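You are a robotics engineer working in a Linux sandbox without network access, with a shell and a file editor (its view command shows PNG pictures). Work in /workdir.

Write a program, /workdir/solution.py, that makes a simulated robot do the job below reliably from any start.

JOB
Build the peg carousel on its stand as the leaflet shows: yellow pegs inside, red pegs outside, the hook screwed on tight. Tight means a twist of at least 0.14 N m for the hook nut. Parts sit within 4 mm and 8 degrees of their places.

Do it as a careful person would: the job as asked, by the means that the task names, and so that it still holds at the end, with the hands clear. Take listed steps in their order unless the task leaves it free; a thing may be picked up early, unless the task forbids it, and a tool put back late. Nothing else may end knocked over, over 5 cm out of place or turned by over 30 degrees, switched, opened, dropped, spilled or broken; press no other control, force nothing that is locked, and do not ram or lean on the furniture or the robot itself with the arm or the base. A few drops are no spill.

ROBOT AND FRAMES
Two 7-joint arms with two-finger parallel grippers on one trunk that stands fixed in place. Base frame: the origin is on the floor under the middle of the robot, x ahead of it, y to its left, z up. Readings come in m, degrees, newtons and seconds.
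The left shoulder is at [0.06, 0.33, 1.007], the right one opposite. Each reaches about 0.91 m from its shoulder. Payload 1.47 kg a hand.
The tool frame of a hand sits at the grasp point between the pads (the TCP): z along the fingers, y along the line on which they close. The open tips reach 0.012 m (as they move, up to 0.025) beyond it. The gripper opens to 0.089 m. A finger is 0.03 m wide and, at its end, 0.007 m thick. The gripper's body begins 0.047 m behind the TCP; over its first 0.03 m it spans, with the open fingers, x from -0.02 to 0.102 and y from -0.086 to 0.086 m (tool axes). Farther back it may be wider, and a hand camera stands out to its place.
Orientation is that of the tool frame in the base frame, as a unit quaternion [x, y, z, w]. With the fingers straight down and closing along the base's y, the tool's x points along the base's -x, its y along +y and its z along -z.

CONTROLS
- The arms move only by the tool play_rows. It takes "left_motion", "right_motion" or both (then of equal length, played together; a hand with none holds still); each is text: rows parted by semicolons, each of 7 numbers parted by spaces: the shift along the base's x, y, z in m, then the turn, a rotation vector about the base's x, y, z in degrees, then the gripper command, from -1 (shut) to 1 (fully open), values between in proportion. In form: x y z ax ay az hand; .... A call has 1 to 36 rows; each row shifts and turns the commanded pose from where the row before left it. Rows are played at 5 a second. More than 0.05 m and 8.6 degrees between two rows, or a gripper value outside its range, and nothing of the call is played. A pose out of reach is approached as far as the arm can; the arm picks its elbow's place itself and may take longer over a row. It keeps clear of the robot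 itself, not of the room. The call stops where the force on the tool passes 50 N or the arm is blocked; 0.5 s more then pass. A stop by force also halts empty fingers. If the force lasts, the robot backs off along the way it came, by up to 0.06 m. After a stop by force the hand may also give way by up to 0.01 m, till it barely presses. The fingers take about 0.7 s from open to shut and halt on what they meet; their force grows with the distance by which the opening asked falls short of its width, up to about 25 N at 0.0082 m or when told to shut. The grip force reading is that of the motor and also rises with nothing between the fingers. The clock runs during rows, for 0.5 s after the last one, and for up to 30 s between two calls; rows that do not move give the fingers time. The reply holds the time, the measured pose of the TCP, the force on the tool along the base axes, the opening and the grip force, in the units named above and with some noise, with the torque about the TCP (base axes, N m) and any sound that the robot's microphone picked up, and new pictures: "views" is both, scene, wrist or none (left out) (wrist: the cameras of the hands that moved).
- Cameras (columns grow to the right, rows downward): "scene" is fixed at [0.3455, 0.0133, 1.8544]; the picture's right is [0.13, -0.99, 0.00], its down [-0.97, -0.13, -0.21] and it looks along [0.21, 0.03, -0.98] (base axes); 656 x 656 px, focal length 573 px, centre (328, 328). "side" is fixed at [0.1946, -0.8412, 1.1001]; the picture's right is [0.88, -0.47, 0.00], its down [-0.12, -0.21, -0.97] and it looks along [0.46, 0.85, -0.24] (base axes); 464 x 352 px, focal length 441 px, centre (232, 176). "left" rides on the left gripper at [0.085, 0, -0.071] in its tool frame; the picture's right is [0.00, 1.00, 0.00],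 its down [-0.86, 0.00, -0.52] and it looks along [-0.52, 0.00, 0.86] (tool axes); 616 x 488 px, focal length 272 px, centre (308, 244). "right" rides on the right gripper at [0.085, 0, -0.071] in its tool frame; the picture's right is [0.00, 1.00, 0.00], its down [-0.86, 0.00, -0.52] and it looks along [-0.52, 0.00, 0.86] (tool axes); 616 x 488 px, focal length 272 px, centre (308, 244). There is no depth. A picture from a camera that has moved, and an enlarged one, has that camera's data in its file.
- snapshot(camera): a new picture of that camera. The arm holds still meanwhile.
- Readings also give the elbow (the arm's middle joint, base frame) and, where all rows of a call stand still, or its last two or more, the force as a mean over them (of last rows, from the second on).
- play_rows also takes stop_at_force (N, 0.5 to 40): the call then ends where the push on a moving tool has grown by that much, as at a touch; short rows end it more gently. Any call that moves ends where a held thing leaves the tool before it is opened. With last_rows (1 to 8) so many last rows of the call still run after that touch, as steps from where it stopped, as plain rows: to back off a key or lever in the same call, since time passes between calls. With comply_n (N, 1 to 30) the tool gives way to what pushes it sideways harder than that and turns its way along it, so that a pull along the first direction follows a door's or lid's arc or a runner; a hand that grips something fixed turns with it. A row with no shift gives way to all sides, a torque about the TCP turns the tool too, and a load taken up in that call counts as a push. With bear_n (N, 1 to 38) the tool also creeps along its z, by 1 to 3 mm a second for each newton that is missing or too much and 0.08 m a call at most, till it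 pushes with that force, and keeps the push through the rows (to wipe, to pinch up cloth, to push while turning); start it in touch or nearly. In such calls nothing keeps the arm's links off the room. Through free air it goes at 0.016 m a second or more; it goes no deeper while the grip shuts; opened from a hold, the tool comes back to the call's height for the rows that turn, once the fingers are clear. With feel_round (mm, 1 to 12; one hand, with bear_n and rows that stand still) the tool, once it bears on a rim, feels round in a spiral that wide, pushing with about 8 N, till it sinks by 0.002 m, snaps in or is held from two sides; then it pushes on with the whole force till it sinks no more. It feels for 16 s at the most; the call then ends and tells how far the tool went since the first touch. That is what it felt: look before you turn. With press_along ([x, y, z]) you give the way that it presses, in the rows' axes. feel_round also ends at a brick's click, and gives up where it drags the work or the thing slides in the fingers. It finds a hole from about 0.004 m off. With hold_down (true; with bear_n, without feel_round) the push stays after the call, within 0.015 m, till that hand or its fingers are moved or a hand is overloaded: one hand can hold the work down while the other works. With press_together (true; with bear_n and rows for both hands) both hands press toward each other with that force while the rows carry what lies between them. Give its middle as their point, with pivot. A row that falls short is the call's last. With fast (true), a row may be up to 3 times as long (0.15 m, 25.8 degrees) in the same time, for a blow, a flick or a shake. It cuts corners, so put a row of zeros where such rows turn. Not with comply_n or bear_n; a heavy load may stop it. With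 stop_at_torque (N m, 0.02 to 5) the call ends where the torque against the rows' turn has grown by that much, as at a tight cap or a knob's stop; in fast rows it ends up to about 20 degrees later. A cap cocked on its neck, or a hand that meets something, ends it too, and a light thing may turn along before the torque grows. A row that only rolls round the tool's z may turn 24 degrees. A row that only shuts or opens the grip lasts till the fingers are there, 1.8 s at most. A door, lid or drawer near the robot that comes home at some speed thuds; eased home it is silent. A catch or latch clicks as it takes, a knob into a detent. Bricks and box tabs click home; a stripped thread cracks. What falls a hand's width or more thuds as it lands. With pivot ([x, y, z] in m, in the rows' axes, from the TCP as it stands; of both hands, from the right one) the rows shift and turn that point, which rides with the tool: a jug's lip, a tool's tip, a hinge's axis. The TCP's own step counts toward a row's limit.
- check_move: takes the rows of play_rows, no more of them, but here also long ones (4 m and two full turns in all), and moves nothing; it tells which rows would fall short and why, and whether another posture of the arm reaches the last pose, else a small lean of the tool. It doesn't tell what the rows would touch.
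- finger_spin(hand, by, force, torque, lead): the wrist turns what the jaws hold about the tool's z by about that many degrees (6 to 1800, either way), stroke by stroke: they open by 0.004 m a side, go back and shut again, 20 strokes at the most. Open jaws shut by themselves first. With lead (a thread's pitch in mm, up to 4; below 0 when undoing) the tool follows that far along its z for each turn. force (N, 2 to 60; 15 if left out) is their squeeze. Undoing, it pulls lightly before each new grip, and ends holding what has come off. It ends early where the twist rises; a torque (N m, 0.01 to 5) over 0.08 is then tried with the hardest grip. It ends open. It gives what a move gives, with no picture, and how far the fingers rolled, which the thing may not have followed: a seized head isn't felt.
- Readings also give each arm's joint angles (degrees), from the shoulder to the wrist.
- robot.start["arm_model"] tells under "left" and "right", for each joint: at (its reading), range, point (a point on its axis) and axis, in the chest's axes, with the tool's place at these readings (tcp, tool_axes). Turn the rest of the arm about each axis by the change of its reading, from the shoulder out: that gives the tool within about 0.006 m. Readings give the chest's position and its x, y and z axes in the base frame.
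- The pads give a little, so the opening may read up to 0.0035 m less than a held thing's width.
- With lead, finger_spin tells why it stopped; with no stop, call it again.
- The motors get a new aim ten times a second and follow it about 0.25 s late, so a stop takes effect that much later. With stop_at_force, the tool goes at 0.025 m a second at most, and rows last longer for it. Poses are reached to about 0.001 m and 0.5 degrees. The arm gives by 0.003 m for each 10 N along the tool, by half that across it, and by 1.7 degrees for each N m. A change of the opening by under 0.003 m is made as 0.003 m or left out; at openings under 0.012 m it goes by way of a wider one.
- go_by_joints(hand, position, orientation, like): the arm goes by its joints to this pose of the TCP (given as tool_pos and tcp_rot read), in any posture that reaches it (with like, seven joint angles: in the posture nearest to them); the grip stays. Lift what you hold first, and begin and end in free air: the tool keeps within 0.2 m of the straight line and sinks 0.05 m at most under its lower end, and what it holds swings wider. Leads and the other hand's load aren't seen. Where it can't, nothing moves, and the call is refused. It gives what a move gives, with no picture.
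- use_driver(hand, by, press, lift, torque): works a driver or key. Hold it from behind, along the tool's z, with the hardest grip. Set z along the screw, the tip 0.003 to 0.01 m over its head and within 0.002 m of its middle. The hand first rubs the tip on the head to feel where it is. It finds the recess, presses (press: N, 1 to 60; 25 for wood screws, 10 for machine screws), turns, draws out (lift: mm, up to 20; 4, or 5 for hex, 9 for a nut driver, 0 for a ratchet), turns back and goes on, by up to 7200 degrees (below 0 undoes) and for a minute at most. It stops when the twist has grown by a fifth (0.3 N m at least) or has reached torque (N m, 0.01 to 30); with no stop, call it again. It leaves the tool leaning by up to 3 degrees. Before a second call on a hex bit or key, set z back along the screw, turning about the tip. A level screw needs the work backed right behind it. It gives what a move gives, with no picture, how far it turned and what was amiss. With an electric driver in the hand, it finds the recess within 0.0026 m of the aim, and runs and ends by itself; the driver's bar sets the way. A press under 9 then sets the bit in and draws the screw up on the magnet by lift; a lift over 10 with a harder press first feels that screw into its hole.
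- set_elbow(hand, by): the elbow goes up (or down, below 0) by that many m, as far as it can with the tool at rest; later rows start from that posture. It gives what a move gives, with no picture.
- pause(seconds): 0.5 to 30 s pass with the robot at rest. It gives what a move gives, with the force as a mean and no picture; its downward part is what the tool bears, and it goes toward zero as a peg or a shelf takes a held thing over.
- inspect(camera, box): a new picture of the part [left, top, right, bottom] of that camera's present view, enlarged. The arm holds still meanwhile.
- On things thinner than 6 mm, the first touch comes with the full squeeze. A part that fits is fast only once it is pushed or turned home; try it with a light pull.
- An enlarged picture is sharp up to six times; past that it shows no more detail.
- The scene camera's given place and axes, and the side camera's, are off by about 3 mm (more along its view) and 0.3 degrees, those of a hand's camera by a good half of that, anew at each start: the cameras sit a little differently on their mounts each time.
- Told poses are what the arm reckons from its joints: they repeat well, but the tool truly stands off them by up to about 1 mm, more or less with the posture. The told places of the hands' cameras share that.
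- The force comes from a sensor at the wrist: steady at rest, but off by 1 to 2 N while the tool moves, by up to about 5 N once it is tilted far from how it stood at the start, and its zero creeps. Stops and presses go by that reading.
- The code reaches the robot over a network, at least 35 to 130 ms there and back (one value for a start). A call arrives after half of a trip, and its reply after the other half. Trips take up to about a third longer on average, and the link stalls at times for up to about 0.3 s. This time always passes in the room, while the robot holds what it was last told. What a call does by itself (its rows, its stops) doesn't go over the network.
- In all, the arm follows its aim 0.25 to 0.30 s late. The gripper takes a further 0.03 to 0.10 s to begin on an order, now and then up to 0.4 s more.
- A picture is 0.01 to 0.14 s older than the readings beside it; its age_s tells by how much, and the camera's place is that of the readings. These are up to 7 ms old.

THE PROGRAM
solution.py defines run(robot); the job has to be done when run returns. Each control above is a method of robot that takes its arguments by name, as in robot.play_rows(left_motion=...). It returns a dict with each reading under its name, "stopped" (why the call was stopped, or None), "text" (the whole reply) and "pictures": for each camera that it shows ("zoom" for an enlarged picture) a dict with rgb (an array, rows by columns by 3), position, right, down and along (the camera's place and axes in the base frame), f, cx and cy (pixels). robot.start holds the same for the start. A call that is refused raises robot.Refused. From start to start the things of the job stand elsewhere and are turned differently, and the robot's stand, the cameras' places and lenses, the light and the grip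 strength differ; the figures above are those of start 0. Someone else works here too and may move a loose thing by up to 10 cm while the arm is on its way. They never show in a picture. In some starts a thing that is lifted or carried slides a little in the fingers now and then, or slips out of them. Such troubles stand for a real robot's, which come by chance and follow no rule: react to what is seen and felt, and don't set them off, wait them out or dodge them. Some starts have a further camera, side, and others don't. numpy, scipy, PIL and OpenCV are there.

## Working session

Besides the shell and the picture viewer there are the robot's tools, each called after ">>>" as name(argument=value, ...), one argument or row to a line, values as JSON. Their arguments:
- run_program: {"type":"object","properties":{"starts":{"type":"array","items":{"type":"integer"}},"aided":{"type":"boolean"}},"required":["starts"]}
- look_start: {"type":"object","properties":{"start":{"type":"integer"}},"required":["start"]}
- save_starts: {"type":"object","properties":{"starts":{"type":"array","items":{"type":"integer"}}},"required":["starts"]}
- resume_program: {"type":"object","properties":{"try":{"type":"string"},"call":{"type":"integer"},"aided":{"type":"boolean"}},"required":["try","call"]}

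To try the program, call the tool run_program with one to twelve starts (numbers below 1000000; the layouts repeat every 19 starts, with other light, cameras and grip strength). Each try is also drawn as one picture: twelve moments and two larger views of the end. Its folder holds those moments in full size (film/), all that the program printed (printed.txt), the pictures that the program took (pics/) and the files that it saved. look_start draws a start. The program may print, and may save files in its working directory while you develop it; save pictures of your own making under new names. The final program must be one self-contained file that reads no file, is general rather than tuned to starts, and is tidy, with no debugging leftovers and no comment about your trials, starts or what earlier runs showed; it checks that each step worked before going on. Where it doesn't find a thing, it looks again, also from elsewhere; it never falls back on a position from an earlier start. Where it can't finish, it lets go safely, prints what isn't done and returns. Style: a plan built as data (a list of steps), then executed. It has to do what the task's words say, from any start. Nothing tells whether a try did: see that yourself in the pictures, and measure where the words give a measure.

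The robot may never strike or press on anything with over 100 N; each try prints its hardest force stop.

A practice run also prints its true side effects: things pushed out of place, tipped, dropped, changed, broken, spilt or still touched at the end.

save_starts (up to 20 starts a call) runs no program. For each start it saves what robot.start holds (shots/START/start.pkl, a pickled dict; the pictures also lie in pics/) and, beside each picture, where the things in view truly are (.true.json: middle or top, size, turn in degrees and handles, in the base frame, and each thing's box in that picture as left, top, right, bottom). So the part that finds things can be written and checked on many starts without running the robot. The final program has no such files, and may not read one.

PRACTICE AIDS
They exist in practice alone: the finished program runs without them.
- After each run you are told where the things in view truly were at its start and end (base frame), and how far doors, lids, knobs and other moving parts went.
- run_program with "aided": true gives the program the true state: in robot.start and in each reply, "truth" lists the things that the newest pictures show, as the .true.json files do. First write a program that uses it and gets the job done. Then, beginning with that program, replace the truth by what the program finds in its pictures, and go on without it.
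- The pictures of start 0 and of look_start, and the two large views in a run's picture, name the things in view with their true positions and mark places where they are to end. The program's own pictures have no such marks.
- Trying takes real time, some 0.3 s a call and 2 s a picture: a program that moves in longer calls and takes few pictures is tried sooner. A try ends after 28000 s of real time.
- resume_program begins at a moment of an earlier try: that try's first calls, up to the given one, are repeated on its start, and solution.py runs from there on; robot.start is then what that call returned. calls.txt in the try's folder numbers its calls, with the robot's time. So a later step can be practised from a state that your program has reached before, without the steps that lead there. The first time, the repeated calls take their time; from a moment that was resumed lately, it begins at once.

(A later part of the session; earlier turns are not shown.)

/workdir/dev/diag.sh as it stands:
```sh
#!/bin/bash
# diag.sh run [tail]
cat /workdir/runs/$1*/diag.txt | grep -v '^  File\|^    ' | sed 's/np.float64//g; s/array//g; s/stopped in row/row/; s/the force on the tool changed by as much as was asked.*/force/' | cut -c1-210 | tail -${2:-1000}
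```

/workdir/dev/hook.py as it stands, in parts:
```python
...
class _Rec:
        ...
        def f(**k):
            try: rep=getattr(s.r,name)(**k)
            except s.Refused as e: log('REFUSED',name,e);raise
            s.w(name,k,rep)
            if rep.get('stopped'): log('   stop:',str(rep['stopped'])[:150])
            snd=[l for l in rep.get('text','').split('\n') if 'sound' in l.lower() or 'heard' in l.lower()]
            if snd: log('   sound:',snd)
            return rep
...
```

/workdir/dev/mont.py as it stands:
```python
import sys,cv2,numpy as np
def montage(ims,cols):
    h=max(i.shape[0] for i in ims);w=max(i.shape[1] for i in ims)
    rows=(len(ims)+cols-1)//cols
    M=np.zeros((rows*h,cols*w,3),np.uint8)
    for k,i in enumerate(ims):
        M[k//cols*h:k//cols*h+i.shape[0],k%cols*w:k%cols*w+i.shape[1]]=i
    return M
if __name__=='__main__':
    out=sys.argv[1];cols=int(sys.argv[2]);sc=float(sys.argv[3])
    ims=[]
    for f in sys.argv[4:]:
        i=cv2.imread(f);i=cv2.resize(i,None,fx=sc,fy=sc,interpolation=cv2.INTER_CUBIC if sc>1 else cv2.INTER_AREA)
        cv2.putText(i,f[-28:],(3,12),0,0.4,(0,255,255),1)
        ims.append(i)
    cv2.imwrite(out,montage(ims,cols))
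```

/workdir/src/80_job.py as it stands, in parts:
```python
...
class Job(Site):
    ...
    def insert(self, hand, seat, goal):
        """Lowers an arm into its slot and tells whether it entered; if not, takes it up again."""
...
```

```bash
cd /workdir && dev/diag.sh 031 | grep -v "^\S* \S*    \(refit\|seized\|host\)" | grep -v "CK\|bench\|tighten" | cut -c1-190 | head -150
```

```text
[284 582] level
[286 588]    star [(0.86, 772), (0.85, 772), (0.84, 772), (0.86, 772), (0.85, 772), (0.85, 772), (0.85, 772), (0.85, 772), (0.85, 772)] [-0.9 -1.2  2.3  0.3 -0.1 -0.5]
[293 596] survey arm[] yellow peg[85, 85, 90, 91, 91, 92] red peg[92, 93, 93, 94, 94, 98] hook[]
[293 596] level
[295 604]    star [(0.84, 767), (0.83, 767), (0.84, 767), (0.85, 766), (0.84, 768), (0.84, 767), (0.84, 769), (0.83, 769), (0.84, 767)] [-1.  -1.3  1.8  0.3 -0.1 -0. ]
[295 604] plan ('yellow peg', ([ 0.719, -0.161,  0.798]), ([-52.,   0.,   0.]), 'r [0, 0, 6] ax1 f-1 p30 op13 lean30 c0.9', '->', 26, 'r [0, 0, 6] ax1 f-1 p30 op14 lean29 c1.4', []) 1.5s
[303 625]    in hand 0.55 [ -2.3   0.1  -2.2  -0.1 -20.7   0.1]
[303 625] put away
[305 628]    in hand 0.59 [ 1.4  0.  -1.2 -0.  -1.4 -0.1]
[307 632]    lowered, left -1.5 [-0.2  0.   0.2] [-0.07 -0.05 -0.11]
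[312 645] level
[314 651]    star [(0.87, 769), (0.87, 769), (0.87, 769), (0.87, 769), (0.88, 769), (0.87, 769), (0.87, 770), (0.87, 769), (0.87, 769)] [-0.9 -1.3  2.   0.1 -0.1 -0.2]
[321 658]    look around [0.561 0.15  0.749]
[336 674] survey arm[] yellow peg[85, 90, 91, 91, 91, 92] red peg[92, 93, 93, 94, 94, 98] hook[]
[336 674] level
[339 686]    star [(0.85, 767), (0.85, 767), (0.85, 767), (0.85, 769), (0.85, 767), (0.86, 767), (0.85, 767), (0.85, 767), (0.86, 767)] [-1.1 -1.3  1.5  0.1 -0.1 -0. ]
[339 686] plan ('yellow peg', ([ 0.733, -0.113,  0.798]), ([-88.,   0.,   0.]), 'r [0, 0, 6] ax1 f1 p30 op14 lean30 c0.9', '->', 27, 'r [0, 0, 6] ax1 f1 p30 op14 lean29 c1.5', []) 1.3s
[347 702]    in hand 0.61 [ -0.7   0.1  -1.5  -0.1 -21.    0. ]
[347 702] put away
[349 706]    in hand 0.65 [ 1.2  0.1 -0.9 -0.  -3.2 -0. ]
[351 710]    lowered, left -1.3 [0.2 0.2 0.2] [-0.06 -0.02 -0.11]
[356 723] level
[358 729]    star [(0.86, 774), (0.86, 774), (0.86, 774), (0.85, 774), (0.85, 774), (0.86, 774), (0.86, 774), (0.86, 774), (0.85, 774)] [-0.9 -1.1  1.5  0.1 -0.1 -0.5]
[365 737]    look around [0.561 0.23  0.749]
[380 751] survey arm[] yellow peg[64, 85, 90, 91, 91, 91] red peg[92, 93, 93, 94, 94, 98] hook[]
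[380 751] level
[383 762]    star [(0.84, 775), (0.85, 776), (0.84, 775), (0.85, 774), (0.85, 775), (0.84, 775), (0.84, 775), (0.85, 775), (0.84, 775)] [-0.8 -1.   1.9  0.1 -0.1 -0. ]
[383 762] plan ('yellow peg', ([ 0.58 , -0.419,  0.799]), ([96.,  0., -0.]), 'r [0, 0, 6] ax1 f1 p30 op13 lean30 c1.3', '->', 27, 'r [0, 0, 6] ax1 f1 p30 op14 lean29 c2.1', []) 1.4s
[392 785]    in hand 0.54 [-0.8  0.1 -0.3 -0.1 -0.2  0.1]
[393 786]    lined up 0.06 [ 2.3  1.3  0.2 -0.   0.2  0.5] left [ 0.8 -0.4 58.   0.3  0.2  0.1]
[394 786]    star [(0.84, 403)] [-0.5 -0.3  1.2 -0.7  0.4 -0.2]
[395 789]    lowered, left 42.3 [ 0.   0.  -0.1] [-0.06  0.01 -0.05]
[396 789]    star [(0.84, 398), (0.53, 406)] [-0.5 -0.7  1.3 -0.5  0.5 -0.2]
[396 789]    dip 7.7 sunk -0.0 [ 0.7 -0.3 42.3 -0.2  0.3  0. ]
[397 792]    lowered, left 19.1 [-0.3 -0.3  0.3] [-0.05  0.02 -0.04]
[398 792]    TRUE True ('tilt 0.0 z 0.0 n6', 'gap', [(16.5)])
[401 796]    check yellow peg [0.91] 50 beside 0.4 proud 18.6 askew 0.9
[404 808]    press 5.0 [(([-0.4,  0.9,  6.5]), (1.7)), (([-0.2,  0.2,  0.5]), (0.4))] 2.0
[405 809]    press 0.0 [(([ 0.6, -0.4,  1.5]), (2.6)), (([-0.5,  0.2, -0.4]), (0.6))] 2.9
[406 810]    press -1.5 [(([ 0.6, -0.1, -0. ]), (4.3)), (([ 0.6, -0.3, -0.5]), (1.5))] 4.6
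[407 811]    press -3.0 [(([ 0.5, -0. , -0.9]), (6.3)), (([-0. , -0.1, -2.1]), (4.4))] 6.6
[408 815]    pressed to -1.5
[409 815]    TRUE ('tilt 0.0 z 0.0 n6', 'gap', [(-0.5)])
[409 815] plan ('yellow peg', ([ 0.485, -0.372,  0.79 ]), ([-31.,  -0.,   0.]), 'r [0, 0, 6] ax1 f-1 p345 op14 lean15 c0.4', '->', -153, 'r [0, 0, 6] ax1 f-1 p345 op14 lean13 c0.6', []) 0.6s
[418 834]    in hand 0.75 [-2.1  0.9  1.5  0.4  1.2 -0.2]
[419 835]    lined up 0.75 [ 0.   0.9  1.6  0.2  1.3 -0.8] left [ 0.   0.2 57.  -0.1  0.1 -0.3]
[420 835]    star [(0.63, 366)] [ 0.9 -1.2  3.4  0.2 -1.8  0.7]
[421 838]    lowered, left 43.7 [0.  0.  0.1] [-0.01  0.   -0.01]
[422 838]    star [(0.64, 314), (0.55, 308)] [ 1.1 -1.1  3.3  0.2 -2.   0.7]
[422 838]    dip 6.3 sunk 0.4 [ 0.8 -0.2 43.7 -0.1 -0.   0.2]
[423 841]    lowered, left 19.0 [ 0.   0.3 -0.5] [-0.06  0.01  0.  ]
[424 841]    TRUE True ('tilt 0.0 z 0.0 n6', 'gap', [(18.5), (-0.5)])
[427 844]    check yellow peg [0.19, 0.92] 58 beside 0.1 proud 1.6 askew 0.9
[430 856]    press 5.0 [(([-0.2,  0.1,  5. ]), (0.2)), (([-0.2,  0.7,  0.7]), (-0.3))] 0.2
[431 858]    press 0.0 [(([0.2, 0.3, 1.3]), (2.4)), (([-0.1, -0.2,  0.2]), (0.1))] 2.4
[432 858]    press -1.5 [(([ 0.2, -0.6, -0.6]), (4.9)), (([ 0.1,  0.2, -0.9]), (1.0))] 4.9
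[433 863]    pressed to -0.8
[434 863]    TRUE ('tilt 0.0 z 0.0 n6', 'gap', [(-0.5), (-0.5)])
[434 863] plan ('yellow peg', ([ 0.778, -0.372,  0.799]), ([-146.,   -0.,    0.]), 'r [0, 0, 6] ax1 f1 p15 op14 lean15 c0.4', '->', -35, 'r [0, 0, 6] ax1 f1 p15 op14 lean14 c0.8', []) 0.6s
[443 881]    in hand 0.73 [-0.   0.4  1.1  0.6  0.5  0.4]
[445 883]    lined up 0.95 [ 1.1  0.2  2.2 -0.1  0.8  0.9] left [ 0.5 -1.  57.6  0.  -0.   0.2]
[446 883]    star [(0.79, 545)] [-0.1 -1.   0.6  0.4 -0.3  0.4]
[447 886]    lowered, left 42.4 [-0.1  0.   0.1] [-0.06  0.01 -0.03]
[448 886]    star [(0.81, 503), (0.27, 511)] [-0.2 -0.9  0.8  0.5 -0.3  0.4]
[448 886]    dip 7.6 sunk -0.1 [ 0.8 -0.1 42.3  0.  -0.1  0.2]
[449 889]    lowered, left 20.1 [ 0.2 -0.2  0. ] [-0.05  0.03 -0.04]
[450 889]    TRUE True ('tilt 0.0 z 0.0 n6', 'gap', [(-0.5), (-0.5)])
[453 892]    check yellow peg [0.41, 0.8] 44 beside 0.3 proud 3.6 askew 2.3
[456 905]    press 5.0 [(([0.3, 0.7, 5.2]), (0.3)), (([0.2, 0.7, 1. ]), (-0.5))] 0.1
[457 906]    press 0.0 [(([ 0.3, -1. ,  1.9]), (2.6)), (([ 0.5, -0.4,  0.3]), (0.2))] 2.4
[458 906]    press -1.5 [(([ 0.5, -0.4,  0.9]), (4.6)), (([-1.1,  0.2, -1.3]), (0.3))] 4.4
[459 911]    pressed to -0.2
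[460 911]    TRUE ('tilt 0.0 z -0.0 n6', 'gap', [(-0.5), (-0.5)])
[460 911] plan ('yellow peg', ([ 0.62 , -0.431,  0.799]), ([-55.,  -0.,   0.]), 'r [0, 0, 6] ax1 f-1 p15 op10 lean15 c1.0', '->', 88, 'r [0, 0, 6] ax1 f-1 p15 op14 lean13 c0.8', []) 0.7s
[469 931]    in hand 0.71 [-1.9  0.2  0.3 -0.6  0.2 -0.2]
[470 932]    lined up 0.04 [-1.6 -3.1  0.2  0.8 -0.  -2.3] left [-1.9  0.4 56.8  0.3 -0.   0.3]
[471 932]    star [(0.68, 553)] [ 0.1 -1.   0.9 -0.1  0.8  1.6]
[472 935]    lowered, left 42.5 [-0.1 -0.4 -0.1] [-0.02  0.04  0.  ]
[473 935]    star [(0.72, 480), (0.18, 462)] [-0.1 -1.2  0.5 -0.1  0.7  1.6]
[473 935]    dip 7.5 sunk 0.3 [-1.4 -0.2 42.5 -0.1 -0.1  0.3]
[474 939]    lowered, left 19.8 [-0.1  0.2  0. ] [-0.04  0.03  0.  ]
[475 939]    TRUE True ('tilt 0.0 z -0.0 n6', 'gap', [(-0.5), (18.5), (-0.5)])
[478 942]    check yellow peg [0.66, 0.7, 0.77] 57 beside 0.8 proud 12.0 askew 2.1
[481 955]    press 5.0 [(([ 0.3, -0.6,  9.3]), (3.4)), (([-0.2, -0.5,  0.3]), (1.7))] 3.6
[482 956]    press 0.0 [(([ 0.1, -0.1, -1. ]), (3.6)), (([ 0.4,  1.2, -0.2]), (1.9))] 3.8
[483 957]    press -1.5 [(([ 0.2, -0.6, -1.1]), (3.8)), (([-0.8, -0.9, -1.3]), (1.7))] 4.0
[484 958]    press -3.0 [(([ 0.2, -0.3, -1.7]), (5.7)), (([ 0.4, -0.6, -1.6]), (2.8))] 5.9
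[485 959]    press -4.500000000000001 [(([-0.1,  0.1, -3. ]), (7.5)), (([ 1. , -0.7, -2.9]), (5.3))] 7.7
[486 963]    pressed to -2.9
[487 963]    TRUE ('tilt 0.0 z -0.0 n6', 'gap', [(-0.5), (-0.5), (-0.5)])
[487 963] plan ('yellow peg', ([0.531, 0.163, 0.757]), ([-14., -84.,  -5.]), 'r [0, 0, 6] ax1 f1 p60 op14 lean24 c1.3', '->', 145, 'r [0, 0, 6] ax1 f1 p60 op12 lean62 c3.4', []) 0.3s
[496 985]    in hand 0.70 [-1.7  0.2  5.9  0.  13.5  0.1]
[501 989]    in hand 0.73 [ 0.5  0.2  1.  -0.   8.8  0. ]
[503 990]    in hand 0.73 [ 0.9 -0.1 -0.6  0.   1.1 -0. ]
[504 992]    lined up 0.88 [-1.   1.3  0.6  0.3 -0.6  0.7] left [-1.1  0.  57.2 -0.3  0.2  0. ]
[505 992]    star [(0.67, 767)] [ 0.6 -1.2  1.1  0.4  0.6  1.3]
[506 995]    lowered, left 43.2 [ 0.3 -0.3  0.2] [-0.11  0.   -0.09]
[507 995]    star [(0.63, 722), (0.41, 754)] [ 0.5 -1.   1.4  0.5  0.6  1.4]
[507 995]    dip 6.8 sunk -0.4 [-0.8  0.1 43.2  0.5  0.1 -0.1]
[508 997]    stop: row 4 (right hand): force
[508 997]    lowered, left 40.4 [-0.6 -0.4  1.7] [-0.08 -0.04 -0.05]
[509 997]    TRUE True ('tilt 1.3 z -0.7 n6', 'gap', [(0.0), (48.2), (0.0), (-0.7)])
[512 1000]    check yellow peg [0.0, 0.02, 0.04] 50 beside 0.7 proud 2.0 askew 1.5
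[516 1011]    check yellow peg [0.21, 0.07, 0.13] 75 beside 0.4 proud 17.2 askew 1.2
[518 1014]    check yellow peg [0.09, 0.1, 0.08] 92 beside 0.2 proud 8.3 askew 0.8
[522 1029]    check yellow peg [0.07, 0.05, 0.0] 94 beside 0.4 proud 14.3 askew 1.0
[523 1036] level
[525 1042]    star [(0.56, 692), (0.38, 667), (0.56, 693), (0.6, 694), (0.61, 698), (0.59, 702), (0.6, 703), (0.56, 694), (0.57, 687)] [-0.1 -1.5  1.8  0.3  0.4  1.8]
[532 1050]    look around [0.618 0.033 0.749]
[547 1064] survey arm[] yellow peg[64, 91] red peg[92, 93, 93, 94, 94, 98] hook[]
[547 1064] level
[551 1082]    star [(0.6, 669), (0.66, 656), (0.6, 670), (0.6, 657), (0.62, 664), (0.64, 657), (0.59, 669), (0.6, 669), (0.61, 657)] [-0.1 -1.8  2.   0.4  0.4 -0. ]
[551 1082] plan ('yellow peg', ([0.63 , 0.025, 0.84 ]), ([-38.,  83.,  -3.]), 'l [0, 0, -36] ax1 f-1 p90 op13 lean7 c1.5', '->', -93, 'r [0, 0, 6] ax1 f-1 p0 op14 lean2 c0.4', [(3.0)]) 2.5s
[558 1102]   pass
[560 1105]    in hand 0.83 [-1.  -0.2 -0.9 -0.2  0.1 -0.1]
[571 1124]    in hand 0.73 [-0.8 -0.   1.4  0.5  0.3 -0. ]
[572 1126]    lined up 0.90 [-1.2 -0.9  2.1  0.4 -0.5 -0.4] left [-1.1  0.2 57.1  0.1  0.2  0.3]
[573 1126]    star [(0.59, 631)] [ 1.  -0.8  0.3  0.3 -0.1  0.3]
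[574 1129]    lowered, left 43.0 [-0.1 -0.2  0.7] [ 0.01  0.01 -0.01]
[575 1129]    star [(0.61, 614), (0.18, 679)] [ 1.1 -0.7  0.5  0.4 -0.2  0.4]
[575 1129]    dip 7.0 sunk -0.1 [-1.6  0.3 43.  -0.5 -0.  -0.2]
[576 1132]    lowered, left 20.2 [ 0.3  0.  -0.3] [0.03 0.05 0.  ]
[577 1132]    TRUE True ('tilt 0.0 z -0.0 n6', 'gap', [(-0.5), (20.5), (-0.5), (-0.5)])
[580 1135]    check yellow peg [0.73, 0.74, 0.72] 80 beside 0.3 proud 10.4 askew 1.2
[583 1146]    press 5.0 [(([-0. ,  0.7,  7.6]), (3.4)), (([ 0.6, -0. ,  0.8]), (0.5))] 3.6
[584 1147]    press 0.0 [(([0.2, 0.6, 0.7]), (4.7)), (([-0.6,  0.3, -0.1]), (0.8))] 4.9
[585 1148]    press -1.5 [(([ 0.2,  0.5, -0.2]), (4.7)), (([ 0.3,  0.4, -1.5]), (1.4))] 4.9
[586 1149]    press -3.0 [(([ 0.3,  0.3, -1.3]), (7.3)), (([ 0.4,  0.1, -2.1]), (2.7))] 7.5
[587 1153]    pressed to -1.7
[588 1153]    TRUE ('tilt 0.0 z -0.0 n6', 'gap', [(-0.5), (-0.5), (-0.5), (-0.5)])
[588 1153] plan ('yellow peg', ([0.531, 0.242, 0.758]), ([ 71.,  -8., -83.]), 'r [0, 0, 6] ax0 f-1 p330 op14 lean54 c4.1', '->', 147, 'r [0, 0, 6] ax0 f-1 p330 op14 lean31 c4.6', []) 1.2s
[593 1170] level
[595 1177]    star [(0.68, 686), (0.62, 696), (0.68, 689), (0.64, 689), (0.69, 689), (0.65, 690), (0.68, 686), (0.69, 686), (0.63, 689)] [-1.  -1.9  2.3  0.9 -0.2  1.1]
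[602 1185]    look around [0.55  0.234 0.749]
[617 1200] survey arm[] yellow peg[86] red peg[92, 93, 93, 94, 94, 98] hook[]
[617 1200] level
[620 1213]    star [(0.67, 680), (0.62, 685), (0.67, 680), (0.64, 675), (0.66, 680), (0.65, 682), (0.67, 682), (0.67, 682), (0.63, 680)] [-1.3 -2.1  2.1  1.  -0.1  0.1]
[620 1213] plan ('yellow peg', ([0.531, 0.241, 0.757]), ([-15., -84.,  -3.]), 'r [0, 0, 6] ax1 f-1 p330 op14 lean54 c3.5', '->', 148, 'r [0, 0, 6] ax1 f-1 p330 op13 lean32 c1.7', []) 0.2s
[628 1233]    in hand 0.75 [-2.1 -0.3  1.4  0.7 -1.4 -0.3]
[632 1237]    lined up 0.06 [-1.7 -1.1  2.   0.5 -0.8 -1.8] left [-1.4 -0.  57.2  0.1  0.2 -0.1]
[633 1237]    star [(0.53, 544)] [-0.7 -1.3  1.9 -0.2  0.3  0.2]
[634 1240]    lowered, left 43.5 [ 0.  -0.5 -0.3] [-0.11 -0.08 -0.04]
[635 1240]    star [(0.66, 524), (0.23, 550)] [-0.6 -1.6  1.9 -0.2  0.1  0.7]
[635 1240]    dip 6.5 sunk 0.0 [-1.6  0.2 43.5 -0.3 -0.1 -0.1]
[636 1244]    lowered, left 19.3 [ 2.7 -0.6  0.6] [-0.17 -0.1  -0.06]
[637 1244]    TRUE True ('tilt 1.9 z 0.5 n6', 'gap', [(-0.3), (0.3), (-0.3), (0.3), (20.5)])
[640 1247]    check yellow peg [0.75, 0.68, 0.42] 71 beside 0.8 proud 9.4 askew 2.3
[643 1261]    press 5.0 [(([-0.1, -0.4,  5.1]), (1.2)), (([-0. ,  0.2,  1. ]), (0.8))] 1.8
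[644 1262]    press 0.0 [(([-0.2, -0. , -0.2]), (2.6)), (([-0.2, -0. , -0. ]), (1.4))] 3.2
[645 1262]    press -1.5 [(([ 0.1,  0.2, -0.8]), (3.3)), (([ 0.2, -0.1, -1.1]), (2.5))] 3.9
```

View /workdir/runs/031_start0/film.png

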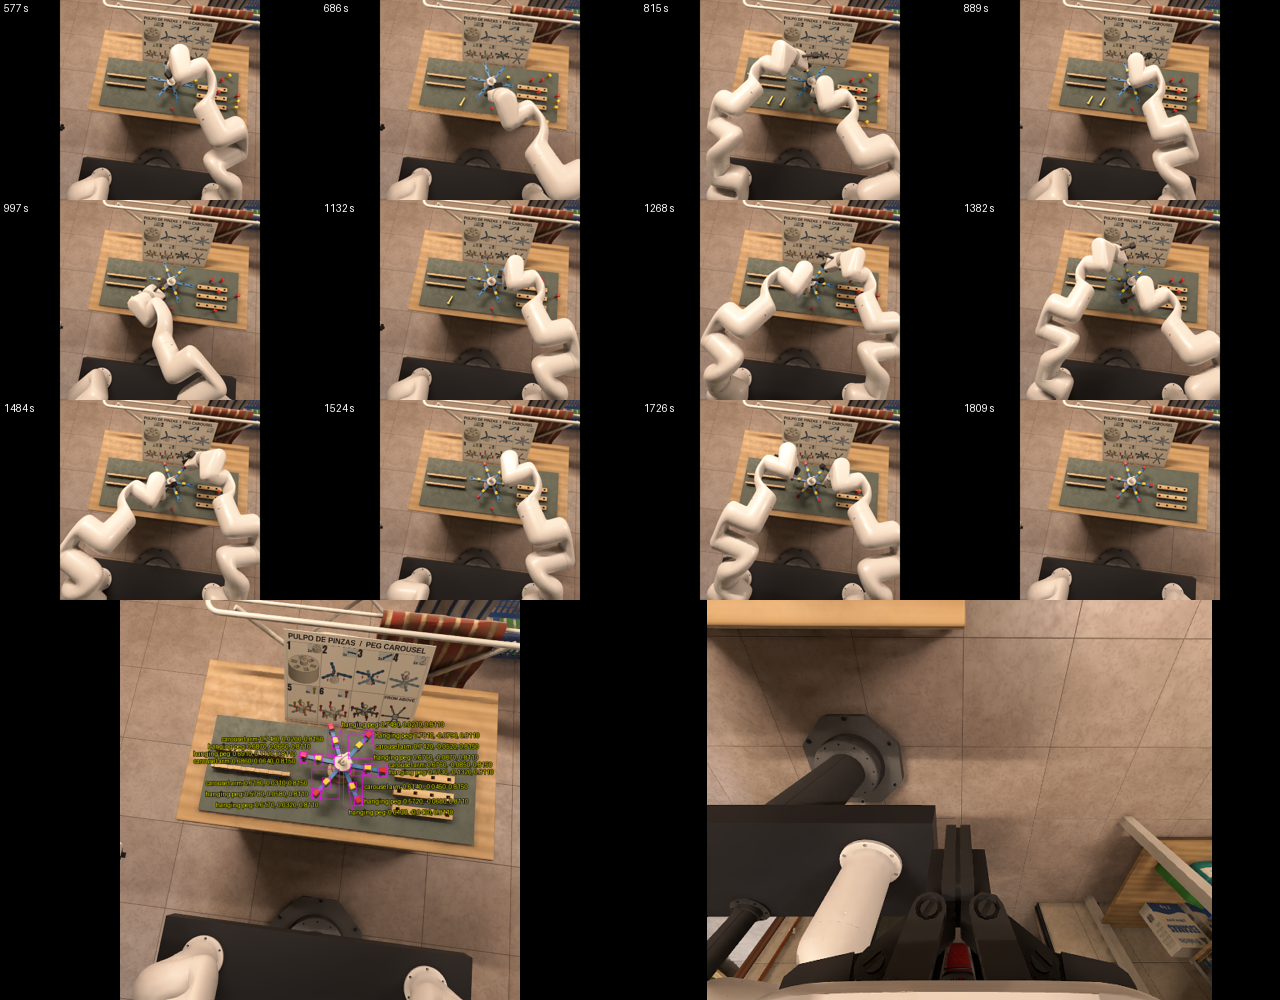

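```bash
cd /workdir && dev/diag.sh 031 | grep -v "^\S* \S*    \(refit\|seized\|host\|star\)" | grep -v "CK\|bench\|tighten" | cut -c1-170 | awk -F'[][ ]' '$2>=645' | head -190
```

```text
[645 1262]    press -1.5 [(([ 0.1,  0.2, -0.8]), (3.3)), (([ 0.2, -0.1, -1.1]), (2.5))] 3.9
[646 1263]    press -3.0 [(([-0.3,  0.1, -1.6]), (5.6)), (([ 0.2, -0.1, -2.2]), (3.5))] 6.2
[647 1268]    pressed to -1.9
[648 1268]    TRUE ('tilt 0.0 z 0.0 n6', 'gap', [(-0.5), (-0.5), (-0.5), (-0.5), (-0.5)])
[648 1268] plan ('red peg', ([ 0.655, -0.431,  0.799]), ([-91.,   0.,   0.]), 'r [0, 0, 6] ax1 f-1 p30 op14 lean30 c0.6', '->', 26, 'r [0, 0, 6] ax1 f-1 p30 op14 lean29 c
[657 1289]    in hand 0.69 [-0.7  0.  -0.  -0.1  0.2  0.1]
[658 1291]    lined up 0.11 [-1.3 -0.2  1.2 -0.1 -0.4  0.6] left [-0.3  0.1 56.4  0.   0.2  0. ]
[660 1294]    lowered, left 43.3 [-0.3  0.4  0.2] [-0.05 -0.02 -0.04]
[661 1294]    dip 6.7 sunk 0.8 [-0.4 -0.2 43.3 -0.2 -0.2 -0.1]
[662 1297]    lowered, left 20.1 [ 0.2 -0.3  0. ] [-0.03  0.   -0.02]
[663 1297]    TRUE True ('tilt 0.0 z -0.0 n6', 'gap', [(-0.5), (-0.5), (-0.5), (-0.5), (-0.5)])
[666 1300]    check red peg [0.92] 56 beside 0.6 proud 16.5 askew 0.8
[669 1313]    press 5.0 [(([0.9, 0.8, 9.4]), (3.3)), (([0.5, 0.4, 1.3]), (2.0))] 3.5
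[670 1314]    press 0.0 [(([0.4, 0.2, 0.4]), (3.6)), (([-0.5, -0.1, -0.5]), (2.3))] 3.8
[671 1315]    press -1.5 [(([ 0.1,  0.2, -1.7]), (3.8)), (([-0.1,  0.1, -1.3]), (3.7))] 4.0
[672 1316]    press -3.0 [(([ 0.3, -0.2, -2.2]), (3.9)), (([-0.7, -0.1, -2. ]), (4.7))] 4.1
[673 1317]    press -4.500000000000001 [(([ 0.2,  0. , -3. ]), (5.0)), (([-0.2,  0. , -2.5]), (6.5))] 5.2
[674 1321]    pressed to inf
[677 1331] level
[686 1345] survey arm[] yellow peg[] red peg[92, 93, 93, 94, 94] hook[]
[686 1345] level
[691 1364]    check red peg [0.54, 0.93] 92 beside 0.3 proud 0.8 askew 1.5
[694 1375]    press 5.0 [(([-0.4, -0.2,  4.7]), (0.0)), (([ 0.2, -0.3,  0.6]), (0.1))] 0.4
[695 1376]    press 0.0 [(([ 0.6, -0.2,  1.8]), (1.4)), (([-0.4,  0.6,  0.2]), (1.0))] 1.8
[696 1377]    press -1.5 [(([ 0.1,  0.7, -0.2]), (2.6)), (([-0.4, -0.4, -1.2]), (2.5))] 3.0
[697 1378]    press -3.0 [(([ 0.4,  0.4, -1.8]), (4.0)), (([ 0.3, -0.3, -1.8]), (3.6))] 4.4
[698 1382]    pressed to -1.8
[699 1382]    TRUE ('tilt 0.0 z 0.0 n6', 'gap', [(-0.5), (-0.5), (-0.5), (-0.5), (-0.5)])
[699 1382] plan ('red peg', ([ 0.737, -0.262,  0.799]), ([-21.,   0.,  -0.]), 'r [0, 0, 6] ax1 f-1 p15 op14 lean15 c0.3', '->', 146, 'r [0, 0, 6] ax1 f-1 p15 op14 lean13 
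[708 1404]    in hand 0.76 [-2.6 -0.5  0.3  0.4  0.3 -0. ]
[709 1406]    lined up 0.88 [-2.3  1.   1.7  0.3 -0.7 -0.2] left [-1.   0.1 57.1  0.1 -0.1  0.2]
[711 1408]    lowered, left 43.5 [ 0.3  0.1 -0.6] [0.08 0.01 0.  ]
[712 1408]    dip 6.5 sunk 0.0 [-0.2 -0.2 43.5 -0.4 -0.  -0.2]
[713 1412]    lowered, left 20.2 [-0.5  0.1  0.1] [ 0.07 -0.07 -0.01]
[714 1412]    TRUE True ('tilt 0.0 z 0.0 n6', 'gap', [(-0.5), (-0.5), (19.5), (-0.5), (-0.5), (-0.5)])
[717 1415]    check red peg [0.8] 59 beside 1.0 proud 17.9 askew 1.4
[720 1428]    press 5.0 [(([0.4, 0.6, 5.4]), (1.6)), (([0.1, 0.1, 0.3]), (1.5))] 2.1
[721 1429]    press 0.0 [(([0. , 0.3, 0.5]), (1.6)), (([0.1, 0.2, 0.1]), (1.9))] 2.1
[722 1430]    press -1.5 [(([ 0. ,  0.4, -1.3]), (2.5)), (([ 0.3, -0.1, -0.7]), (2.9))] 3.0
[723 1431]    press -3.0 [(([-0.1,  0. , -2.5]), (3.8)), (([ 0.2, -0.5, -1.4]), (4.1))] 4.3
[724 1431]    press -4.500000000000001 [(([ 0. , -0.6, -3.4]), (5.6)), (([ 0.1, -0.3, -2.1]), (6.7))] 6.1
[725 1436]    pressed to -2.7
[726 1436]    TRUE ('tilt 0.0 z 0.0 n6', 'gap', [(-0.5), (-0.5), (-0.5), (-0.5), (-0.5), (-0.5)])
[726 1436] plan ('red peg', ([ 0.542, -0.295,  0.799]), ([74., -0.,  0.]), 'r [0, 0, 6] ax1 f-1 p30 op14 lean30 c0.7', '->', -35, 'r [0, 0, 6] ax1 f-1 p30 op14 lean29 c0.
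[735 1454]    in hand 0.74 [ 1.1  0.1  0.4  0.  -0.3 -0. ]
[736 1456]    lined up 0.81 [-1.5  1.5  1.6  0.2 -0.6  1.3] left [-0.8 -0.1 57.2 -0.1 -0.  -0.1]
[738 1458]    lowered, left 43.4 [0.  0.  0.2] [ 0.   -0.06  0.01]
[739 1458]    dip 6.6 sunk 1.2 [-0.2  0.9 43.4  0.3  0.4 -0. ]
[740 1462]    lowered, left 20.0 [0.  0.  0.2] [ 0.   -0.04  0.  ]
[741 1462]    TRUE True ('tilt 0.0 z 0.0 n6', 'gap', [(-0.5), (-0.5), (-0.5), (-0.5), (-0.5), (17.5), (-0.5)])
[744 1465]    check red peg [0.55, 0.87] 50 beside 0.4 proud 5.7 askew 1.2
[747 1477]    press 5.0 [(([ 0.7, -0.3,  6.7]), (2.1)), (([0.2, 0.1, 1.1]), (1.7))] 2.2
[748 1478]    press 0.0 [(([-0.1,  0.1,  1. ]), (3.1)), (([-0.9,  0.1, -0.6]), (1.9))] 3.2
[749 1479]    press -1.5 [(([-0.1,  0. , -0.5]), (4.3)), (([-0.3,  0.1, -0.8]), (2.2))] 4.4
[750 1480]    press -3.0 [(([ 0.6,  0. , -1.9]), (5.5)), (([ 0.2, -0.4, -2.4]), (3.2))] 5.6
[751 1484]    pressed to -2.1
[752 1484]    TRUE ('tilt 0.0 z -0.0 n6', 'gap', [(-0.5), (-0.5), (-0.5), (-0.5), (-0.5), (-0.5), (-0.5)])
[752 1484] plan ('red peg', ([ 0.744, -0.33 ,  0.799]), ([-148.,    0.,    0.]), 'r [0, 0, 6] ax1 f1 p15 op14 lean15 c0.3', '->', -92, 'r [0, 0, 6] ax1 f1 p15 op14 lean13
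[761 1505]    in hand 0.86 [ 0.3 -0.2  0.8  1.2  0.1  0.3]
[762 1506]    lined up 0.89 [ 1.4 -0.3  1.9  0.   0.5  0.1] left [ 1.6  0.1 56.8 -0.2 -0.2 -0.1]
[764 1509]    lowered, left 43.1 [0.2 0.1 0.1] [ 0.02 -0.01  0.  ]
[765 1509]    dip 6.9 sunk 4.4 [ 0.9 -0.3 43.1  0.2  0.4 -0.1]
[767 1511]    TRUE False ('tilt 0.0 z -0.0 n6', 'gap', [(-0.5), (-0.5), (-0.5), (-0.5), (-0.5), (-0.5), (-0.5), (53.5)])
[768 1511]    in hand 0.93 [-0.6  0.   0.4  0.1  0.2  0.1]
[770 1513]    lined up 0.92 [ 1.4 -0.1  2.   0.1  0.6 -0. ] left [ 0.8  0.9 56.2  0.6  0.5  0.2]
[772 1516]    lowered, left 43.2 [-0.2  0.   0.8] [ 0.06 -0.08  0.02]
[773 1516]    dip 6.8 sunk 5.0 [ 0.6 -0.3 43.2 -0.4 -0.1  0.3]
[775 1517]    TRUE False ('tilt 0.0 z -0.0 n6', 'gap', [(-0.5), (-0.5), (-0.5), (-0.5), (-0.5), (-0.5), (-0.5), (54.5)])
[776 1517]    in hand 0.84 [ 0.6  0.1 -0.7 -0.3 -0.2 -0. ]
[778 1520]    lined up 0.86 [ 1.4  0.1  2.   0.1  0.6 -0. ] left [ 0.9 -0.4 57.5 -0.   0.2 -0.2]
[780 1522]    lowered, left 43.5 [-0.3  0.1  0.3] [ 0.03 -0.06  0.  ]
[781 1522]    dip 6.5 sunk 4.3 [ 1.1  0.1 43.5  0.   0.  -0.1]
[783 1524]    TRUE False ('tilt 0.0 z -0.0 n6', 'gap', [(-0.5), (-0.5), (-0.5), (-0.5), (-0.5), (-0.5), (-0.5), (54.5)])
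[783 1524] put away
[785 1528]    in hand 0.84 [ 0.4  0.5  0.1 -0.6  0.1 -0.1]
[787 1532]    lowered, left -1.2 [-0.5 -0.2  2.1] [-0.08 -0.02 -0.01]
[792 1541] level
[801 1555] survey arm[] yellow peg[] red peg[93, 93, 94] hook[]
[801 1555] level
[803 1562] plan ('red peg', ([ 0.523, -0.034,  0.798]), ([-131.,   -0.,    0.]), 'l [0, 0, 6] ax1 f1 p15 op14 lean15 c0.3', '->', -151, 'l [0, 0, 6] ax1 f1 p15 op14 lean1
[812 1587]    in hand 0.74 [-1.2  1.2 -0.6 -1.8 -0.4 -0.2]
[814 1590]    lined up 0.86 [1.7 0.5 0.9 0.3 0.7 1.2] left [ 1.5 -0.1 57.4 -0.1 -0.1  0.1]
[816 1592]    lowered, left 42.9 [ 0.1 -0.4 -0.3] [-0.02 -0.02 -0.02]
[817 1592]    dip 7.1 sunk -0.2 [ 0.5  0.3 42.9  0.   0.1 -0.4]
[818 1596]    lowered, left 20.1 [-0.4  0.4  0. ] [-0.07 -0.09 -0.01]
[819 1596]    TRUE True ('tilt 0.0 z -0.0 n6', 'gap', [(-0.5), (-0.5), (-0.5), (-0.5), (17.5), (-0.5), (-0.5), (-0.5)])
[822 1599]    check red peg [0.92] 56 beside 0.7 proud 14.2 askew 1.6
[825 1612]    press 5.0 [(([ 0.1, -0.1,  7.6]), (4.2)), (([-0.1, -0.1,  1. ]), (1.6))] 4.2
[826 1613]    press 0.0 [(([-0.2,  0.6, -0.1]), (4.7)), (([-0.3,  0.5,  0. ]), (2.3))] 4.7
[827 1614]    press -1.5 [(([-0. ,  0.4, -1.1]), (4.1)), (([ 0.2,  0.3, -1.6]), (2.5))] 4.1
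[828 1615]    press -3.0 [(([ 0.2,  0.4, -2.7]), (5.3)), (([ 0.5, -0.2, -2. ]), (2.8))] 5.3
[829 1616]    press -4.500000000000001 [(([-0. , -0.1, -3.6]), (6.2)), (([ 0.2,  0.2, -3.3]), (3.7))] 6.2
[830 1620]    pressed to inf
[833 1630] level
[842 1644] survey arm[] yellow peg[] red peg[93, 94] hook[]
[842 1644] level
[846 1657]    check red peg [0.24, 0.94] 74 beside 0.3 proud 1.3 askew 3.7
[849 1670]    press 5.0 [(([0.2, 0.5, 5.2]), (0.0)), (([0.6, 0.2, 0.5]), (0.5))] 0.0
[850 1671]    press 0.0 [(([0.1, 0.7, 1.2]), (2.1)), (([-0.4,  0.2,  0.1]), (1.1))] 2.1
[851 1672]    press -1.5 [(([-0.1, -0. , -0.7]), (3.1)), (([-0. ,  0.1, -1.4]), (1.4))] 3.1
[852 1676]    pressed to -1.0
[853 1676]    TRUE ('tilt 0.0 z -0.0 n6', 'gap', [(-0.5), (-0.5), (-0.5), (-0.5), (-0.5), (-0.5), (-0.5), (-0.5)])
[853 1676] plan ('red peg', ([0.542, 0.131, 0.798]), ([132.,  -0.,   0.]), 'l [0, 0, 6] ax1 f1 p345 op14 lean15 c0.7', '->', 89, 'l [0, 0, 6] ax1 f1 p345 op14 lean17 c0.9
[862 1696]    in hand 0.89 [ 1.3 -0.1 -0.3 -0.9  0.   0.2]
[864 1698]    lined up 0.79 [ 1.4  7.9  0.7 -0.6  0.4 -3.8] left [ 0.9  0.4 57.6 -0.1 -0.   0. ]
[866 1701]    lowered, left 42.7 [ 0.1 -0.6 -0.1] [ 0.05 -0.03 -0.02]
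[867 1701]    dip 7.3 sunk -0.1 [ 1.6  0.3 42.7  0.2  0.  -0. ]
[868 1704]    lowered, left 18.9 [ 0.   0.6 -0.3] [-0.05 -0.02 -0.02]
[869 1704]    TRUE True ('tilt 0.0 z 0.0 n6', 'gap', [(-0.5), (-0.5), (-0.5), (-0.5), (-0.5), (-0.5), (-0.5), (-0.5), (16.5)])
[872 1707]    check red peg [0.86] 93 beside 0.6 proud 16.3 askew 1.7
[875 1718]    press 5.0 [(([0.2, 0.3, 6. ]), (2.2)), (([0. , 0.1, 0.7]), (1.5))] 2.6
[876 1719]    press 0.0 [(([-0.2, -0.1,  0. ]), (2.3)), (([ 0.2, -0.3,  0.1]), (1.3))] 2.7
[877 1720]    press -1.5 [(([-0. ,  0. , -1.5]), (3.2)), (([-0.1, -0.2, -1. ]), (2.4))] 3.6
[878 1721]    press -3.0 [(([-0.1, -0.3, -2. ]), (4.0)), (([ 0.3, -0.3, -2.1]), (4.6))] 4.4
[879 1721]    press -4.500000000000001 [(([ 0.6,  0.3, -3.8]), (5.4)), (([ 0.2, -0.3, -2.5]), (5.1))] 5.8
[880 1726]    pressed to -3.1
[881 1726]    TRUE ('tilt 0.0 z 0.0 n6', 'gap', [(-0.5), (-0.5), (-0.5), (-0.5), (-0.5), (-0.5), (-0.5), (-0.5), (-0.5)])
[881 1726] plan ('red peg', ([ 0.663, -0.309,  0.798]), ([-138.,    0.,    0.]), 'r [0, 0, 6] ax1 f1 p345 op14 lean15 c0.3', '->', -96, 'r [0, 0, 6] ax1 f1 p345 op14 lean
[891 1745]    in hand 0.91 [ 0.9 -0.  -0.   1.  -0.  -0.4]
[894 1748]    lined up 0.78 [ 1.8 -4.4  2.5  0.1  0.6  1.9] left [ 1.3  0.3 56.5 -0.3  0.  -0.2]
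[896 1751]    lowered, left 42.8 [ 0.3 -0.1  0.9] [ 0.03 -0.03  0.  ]
[897 1751]    dip 7.2 sunk 0.1 [ 1.2  0.1 42.8  0.2  0.1  0.2]
[898 1755]    lowered, left 19.9 [ 0.  -0.2 -0.2] [ 0.04 -0.03  0.  ]
[899 1755]    TRUE True ('tilt 0.0 z 0.0 n6', 'gap', [(-0.5), (17.5), (-0.5), (-0.5), (-0.5), (-0.5), (-0.5), (-0.5), (-0.5), (-0.5)])
[902 1758]    check red peg [0.84] 90 beside 0.3 proud 10.3 askew 1.2
[905 1769]    press 5.0 [(([0.4, 0.1, 5.2]), (2.2)), (([-0.5,  0.1,  1. ]), (1.9))] 2.6
[906 1770]    press 0.0 [(([-0.4,  0.1,  0.8]), (2.6)), (([ 0.7,  0.3, -0.2]), (1.9))] 3.0
[907 1771]    press -1.5 [(([-0.2, -0.2,  0. ]), (3.8)), (([ 0.1,  0.6, -1.1]), (2.7))] 4.2
[908 1772]    press -3.0 [(([ 0.7, -0.3, -1.7]), (5.7)), (([-0.2,  0.6, -2.1]), (3.6))] 6.1
[909 1776]    pressed to -1.9
[910 1776]    TRUE ('tilt 0.0 z 0.0 n6', 'gap', [(-0.5), (-0.5), (-0.5), (-0.5), (-0.5), (-0.5), (-0.5), (-0.5), (-0.5), (-0.5)])
[910 1776] level
[913 1783] look_over
[916 1791]    final arm 0.07 169 [ 0.  -0.4  0.1  0.2 -0.2 -0.1]
[918 1795]    check arm [0.82] 117 beside 0.4 proud -0.5 askew 2.7
[918 1795]    final arm 0.74 151 [-0.2 -0.1  0.1 -0.1 -0.4 -1.1]
[918 1795]    final arm 0.9 151 [-0.2 -0.1  0.   0.3 -0.5 -0.3]
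[918 1795]    final arm 0.2 168 [-0.3 -0.5  0.1 -0.  -0.1 -0.5]
[920 1797]    check arm [0.67, 0.58, 0.14] 151 beside 0.5 proud 0.1 askew 2.6
[920 1797]    final arm 0.8 147 [-0.2 -0.4  0.1  0.  -0.5  1.2]
[920 1797]    final arm 0.89 154 [-0.1 -0.3 -0.   0.1 -0.4 -0.7]
[920 1797]    final hook 0.91 119 [0.4 0.1 0.1 0.1 0.8 0.3]
[920 1797]    final yellow peg 0.18 80 [ 0.4  0.3 -0.1  0.   0.1 -0.1]
[922 1799]    check yellow peg [0.95] 104 beside 0.2 proud 0.2 askew 2.2
[922 1799]    final yellow peg 0.32 89 [-0.1 -0.3  0.1 -0.1  0.2 -0.1]
[924 1801]    check yellow peg [0.93] 85 beside 0.3 proud 0.9 askew 1.8
[924 1801]    final yellow peg 0.57 37 [-0.3 -0.7  0.2  0.1 -0.1 -0.2]
[924 1801]    final yellow peg 0.63 46 [ 0.4  0.   0.1 -0.2  0.4  0.4]
[924 1801]    final yellow peg 0.86 79 [-0.2 -0.2 -0.1 -0.2 -1.9  0.3]
[924 1801]    final yellow peg 0.76 69 [ 0.2  0.4 -0.1  0.   0.3 -0.3]
[924 1801]    final red peg 0.14 83 [-0.1 -0.2 -0.   0.   0.2 -0.1]
[926 1803]    check red peg [0.93] 104 beside 0.2 proud 0.3 askew 2.5
[926 1803]    final red peg 0.26 94 [ 0.2  0.5  0.1  0.1 -0.2 -0. ]
[928 1805]    check red peg [0.94] 93 beside 0.4 proud 1.1 askew 2.8
[928 1805]    final red peg 0.76 37 [-0.1 -0.6  0.1 -0.  -0.  -0.2]
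[928 1805]    final red peg 0.9 46 [ 0.4 -0.2  0.1 -0.4  0.1  0.3]
[928 1805]    final red peg 0.84 80 [ 0.2  0.2 -0.2 -0.9  1.7 -0. ]
[928 1805]    final red peg 0.54 71 [ 0.  -0.5 -0.1  0.1 -0.2 -0.1]
```

```bash
cd /workdir && cat dev/fits.py && ls runs/031_start0/fits | head -20 && dev/diag.sh 031 | awk -F'[][ ]' '$2>=295 && $2<=303 || $2>=339 && $2<=347 || $2>=487 && $2<=504' | cut -c1-170
```

```text
import sys,glob,cv2
sys.path.insert(0,'/workdir/dev')
from mont import montage
d=glob.glob('/workdir/runs/'+sys.argv[1]+'*')[0];pat=sys.argv[2];lo,hi=(int(a) for a in (sys.argv[3:5] or (0,99999)))
F=[f for f in sorted(glob.glob(d+'/fits/*%s*'%(pat if pat!='all' else ''))) if lo<=int(f.split('/')[-1][:4])<=hi][-12:]
cv2.imwrite('/workdir/dev/m1.png',montage([cv2.imread(f) for f in F],3));print(len(F))
0285_star_1.jpg
0294_star_2.jpg
0296_refit_3.jpg
0302_hand_4.jpg
0304_hand_5.jpg
0309_refit_6.jpg
0313_star_7.jpg
0338_star_8.jpg
0340_refit_9.jpg
0346_hand_10.jpg
0348_hand_11.jpg
0353_refit_12.jpg
0357_star_13.jpg
0382_star_14.jpg
0385_refit_15.jpg
0391_hand_16.jpg
0392_line_17.jpg
0393_star_18.jpg
0395_star_19.jpg
0400_check_20.jpg
[295 604]    star [(0.84, 767), (0.83, 767), (0.84, 767), (0.85, 766), (0.84, 768), (0.84, 767), (0.84, 769), (0.83, 769), (0.84, 767)] [-1.  -1.3  1.8  0.3 -0.1 -0. ]
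[295 604] CK 294 level
[295 604] plan ('yellow peg', ([ 0.719, -0.161,  0.798]), ([-52.,   0.,   0.]), 'r [0, 0, 6] ax1 f-1 p30 op13 lean30 c0.9', '->', 26, 'r [0, 0, 6] ax1 f-1 p30 op14 lean29
[297 615]    refit yellow peg 0.92 56 [-0.2 -0.9  0.5  0.1 -0.2 -0.3]
[300 619]    seized 16.0 [ 0.   0.2 -0.6] 25.0
[303 625]    in hand 0.55 [ -2.3   0.1  -2.2  -0.1 -20.7   0.1]
[303 625]    host [0.72, 0.06, 0.15, 0.05, 0.04] 175 [-2.1 -1.9 -0.   0.1 -0.2  0.5]
[303 625] SETBACK in line_up : the yellow peg has turned too far in the fingers
[303 625] put away
[339 686]    star [(0.85, 767), (0.85, 767), (0.85, 767), (0.85, 769), (0.85, 767), (0.86, 767), (0.85, 767), (0.85, 767), (0.86, 767)] [-1.1 -1.3  1.5  0.1 -0.1 -0. ]
[339 686] CK 338 level
[339 686] plan ('yellow peg', ([ 0.733, -0.113,  0.798]), ([-88.,   0.,   0.]), 'r [0, 0, 6] ax1 f1 p30 op14 lean30 c0.9', '->', 27, 'r [0, 0, 6] ax1 f1 p30 op14 lean29 c
[341 693]    refit yellow peg 0.91 50 [ 1.  -0.9  0.  -0.   0.3  0.4]
[344 697]    seized 16.0 [ 0.5 -0.1  0.4] 25.0
[347 702]    in hand 0.61 [ -0.7   0.1  -1.5  -0.1 -21.    0. ]
[347 702]    host [0.78] 169 [-2.1 -1.7  0.   0.2 -0.2  0.5]
[347 702] SETBACK in line_up : the yellow peg has turned too far in the fingers
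[347 702] put away
[487 963]    TRUE ('tilt 0.0 z -0.0 n6', 'gap', [(-0.5), (-0.5), (-0.5)])
[487 963] CK 486 set in
[487 963] plan ('yellow peg', ([0.531, 0.163, 0.757]), ([-14., -84.,  -5.]), 'r [0, 0, 6] ax1 f1 p60 op14 lean24 c1.3', '->', 145, 'r [0, 0, 6] ax1 f1 p60 op12 lean62 c3.
[490 971]    refit yellow peg 0.96 128 [ 1.5 -2.6 -1.1 -0.1 -0.3 -0.2]
[493 976]    seized 16.0 [0.4 0.7 0.1] 24.6
[496 985]    in hand 0.70 [-1.7  0.2  5.9  0.  13.5  0.1]
[496 985]    host [0.63, 0.27, 0.06, 0.06, 0.02] 181 [-1.3  0.5 -0.1 -0.  -0.3  0.8]
[501 989]    in hand 0.73 [ 0.5  0.2  1.  -0.   8.8  0. ]
[501 989]    host [0.72, 0.25, 0.19, 0.04, 0.04] 167 [-0.9  0.4 -0.1  0.2 -0.5 -0.1]
[503 990]    in hand 0.73 [ 0.9 -0.1 -0.6  0.   1.1 -0. ]
[503 990]    host [0.88] 138 [-0.8  0.5 -0.   0.3 -0.6  0. ]
[504 992]    lined up 0.88 [-1.   1.3  0.6  0.3 -0.6  0.7] left [-1.1  0.  57.2 -0.3  0.2  0. ]
```

```bash
cd /workdir && cat > dev/pick.py <<'E'
import sys,glob,cv2
sys.path.insert(0,'/workdir/dev')
from mont import montage
d=glob.glob('/workdir/runs/'+sys.argv[1]+'*')[0]
F=[f for n in sys.argv[2:] for f in sorted(glob.glob(d+'/fits/%04d_*'%int(n)))][:12]
cv2.imwrite('/workdir/dev/m1.png',montage([cv2.imread(f) for f in F],3));print([f.split('/')[-1] for f in F])
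E
python dev/pick.py 031 296 302 346 495 503 511 760 761 764
```

```text
['0296_refit_3.jpg', '0302_hand_4.jpg', '0346_hand_10.jpg', '0495_hand_40.jpg', '0503_line_43.jpg', '0511_check_46.jpg', '0760_hand_91.jpg', '0761_line_92.jpg', '0764_star_94.jpg']
```

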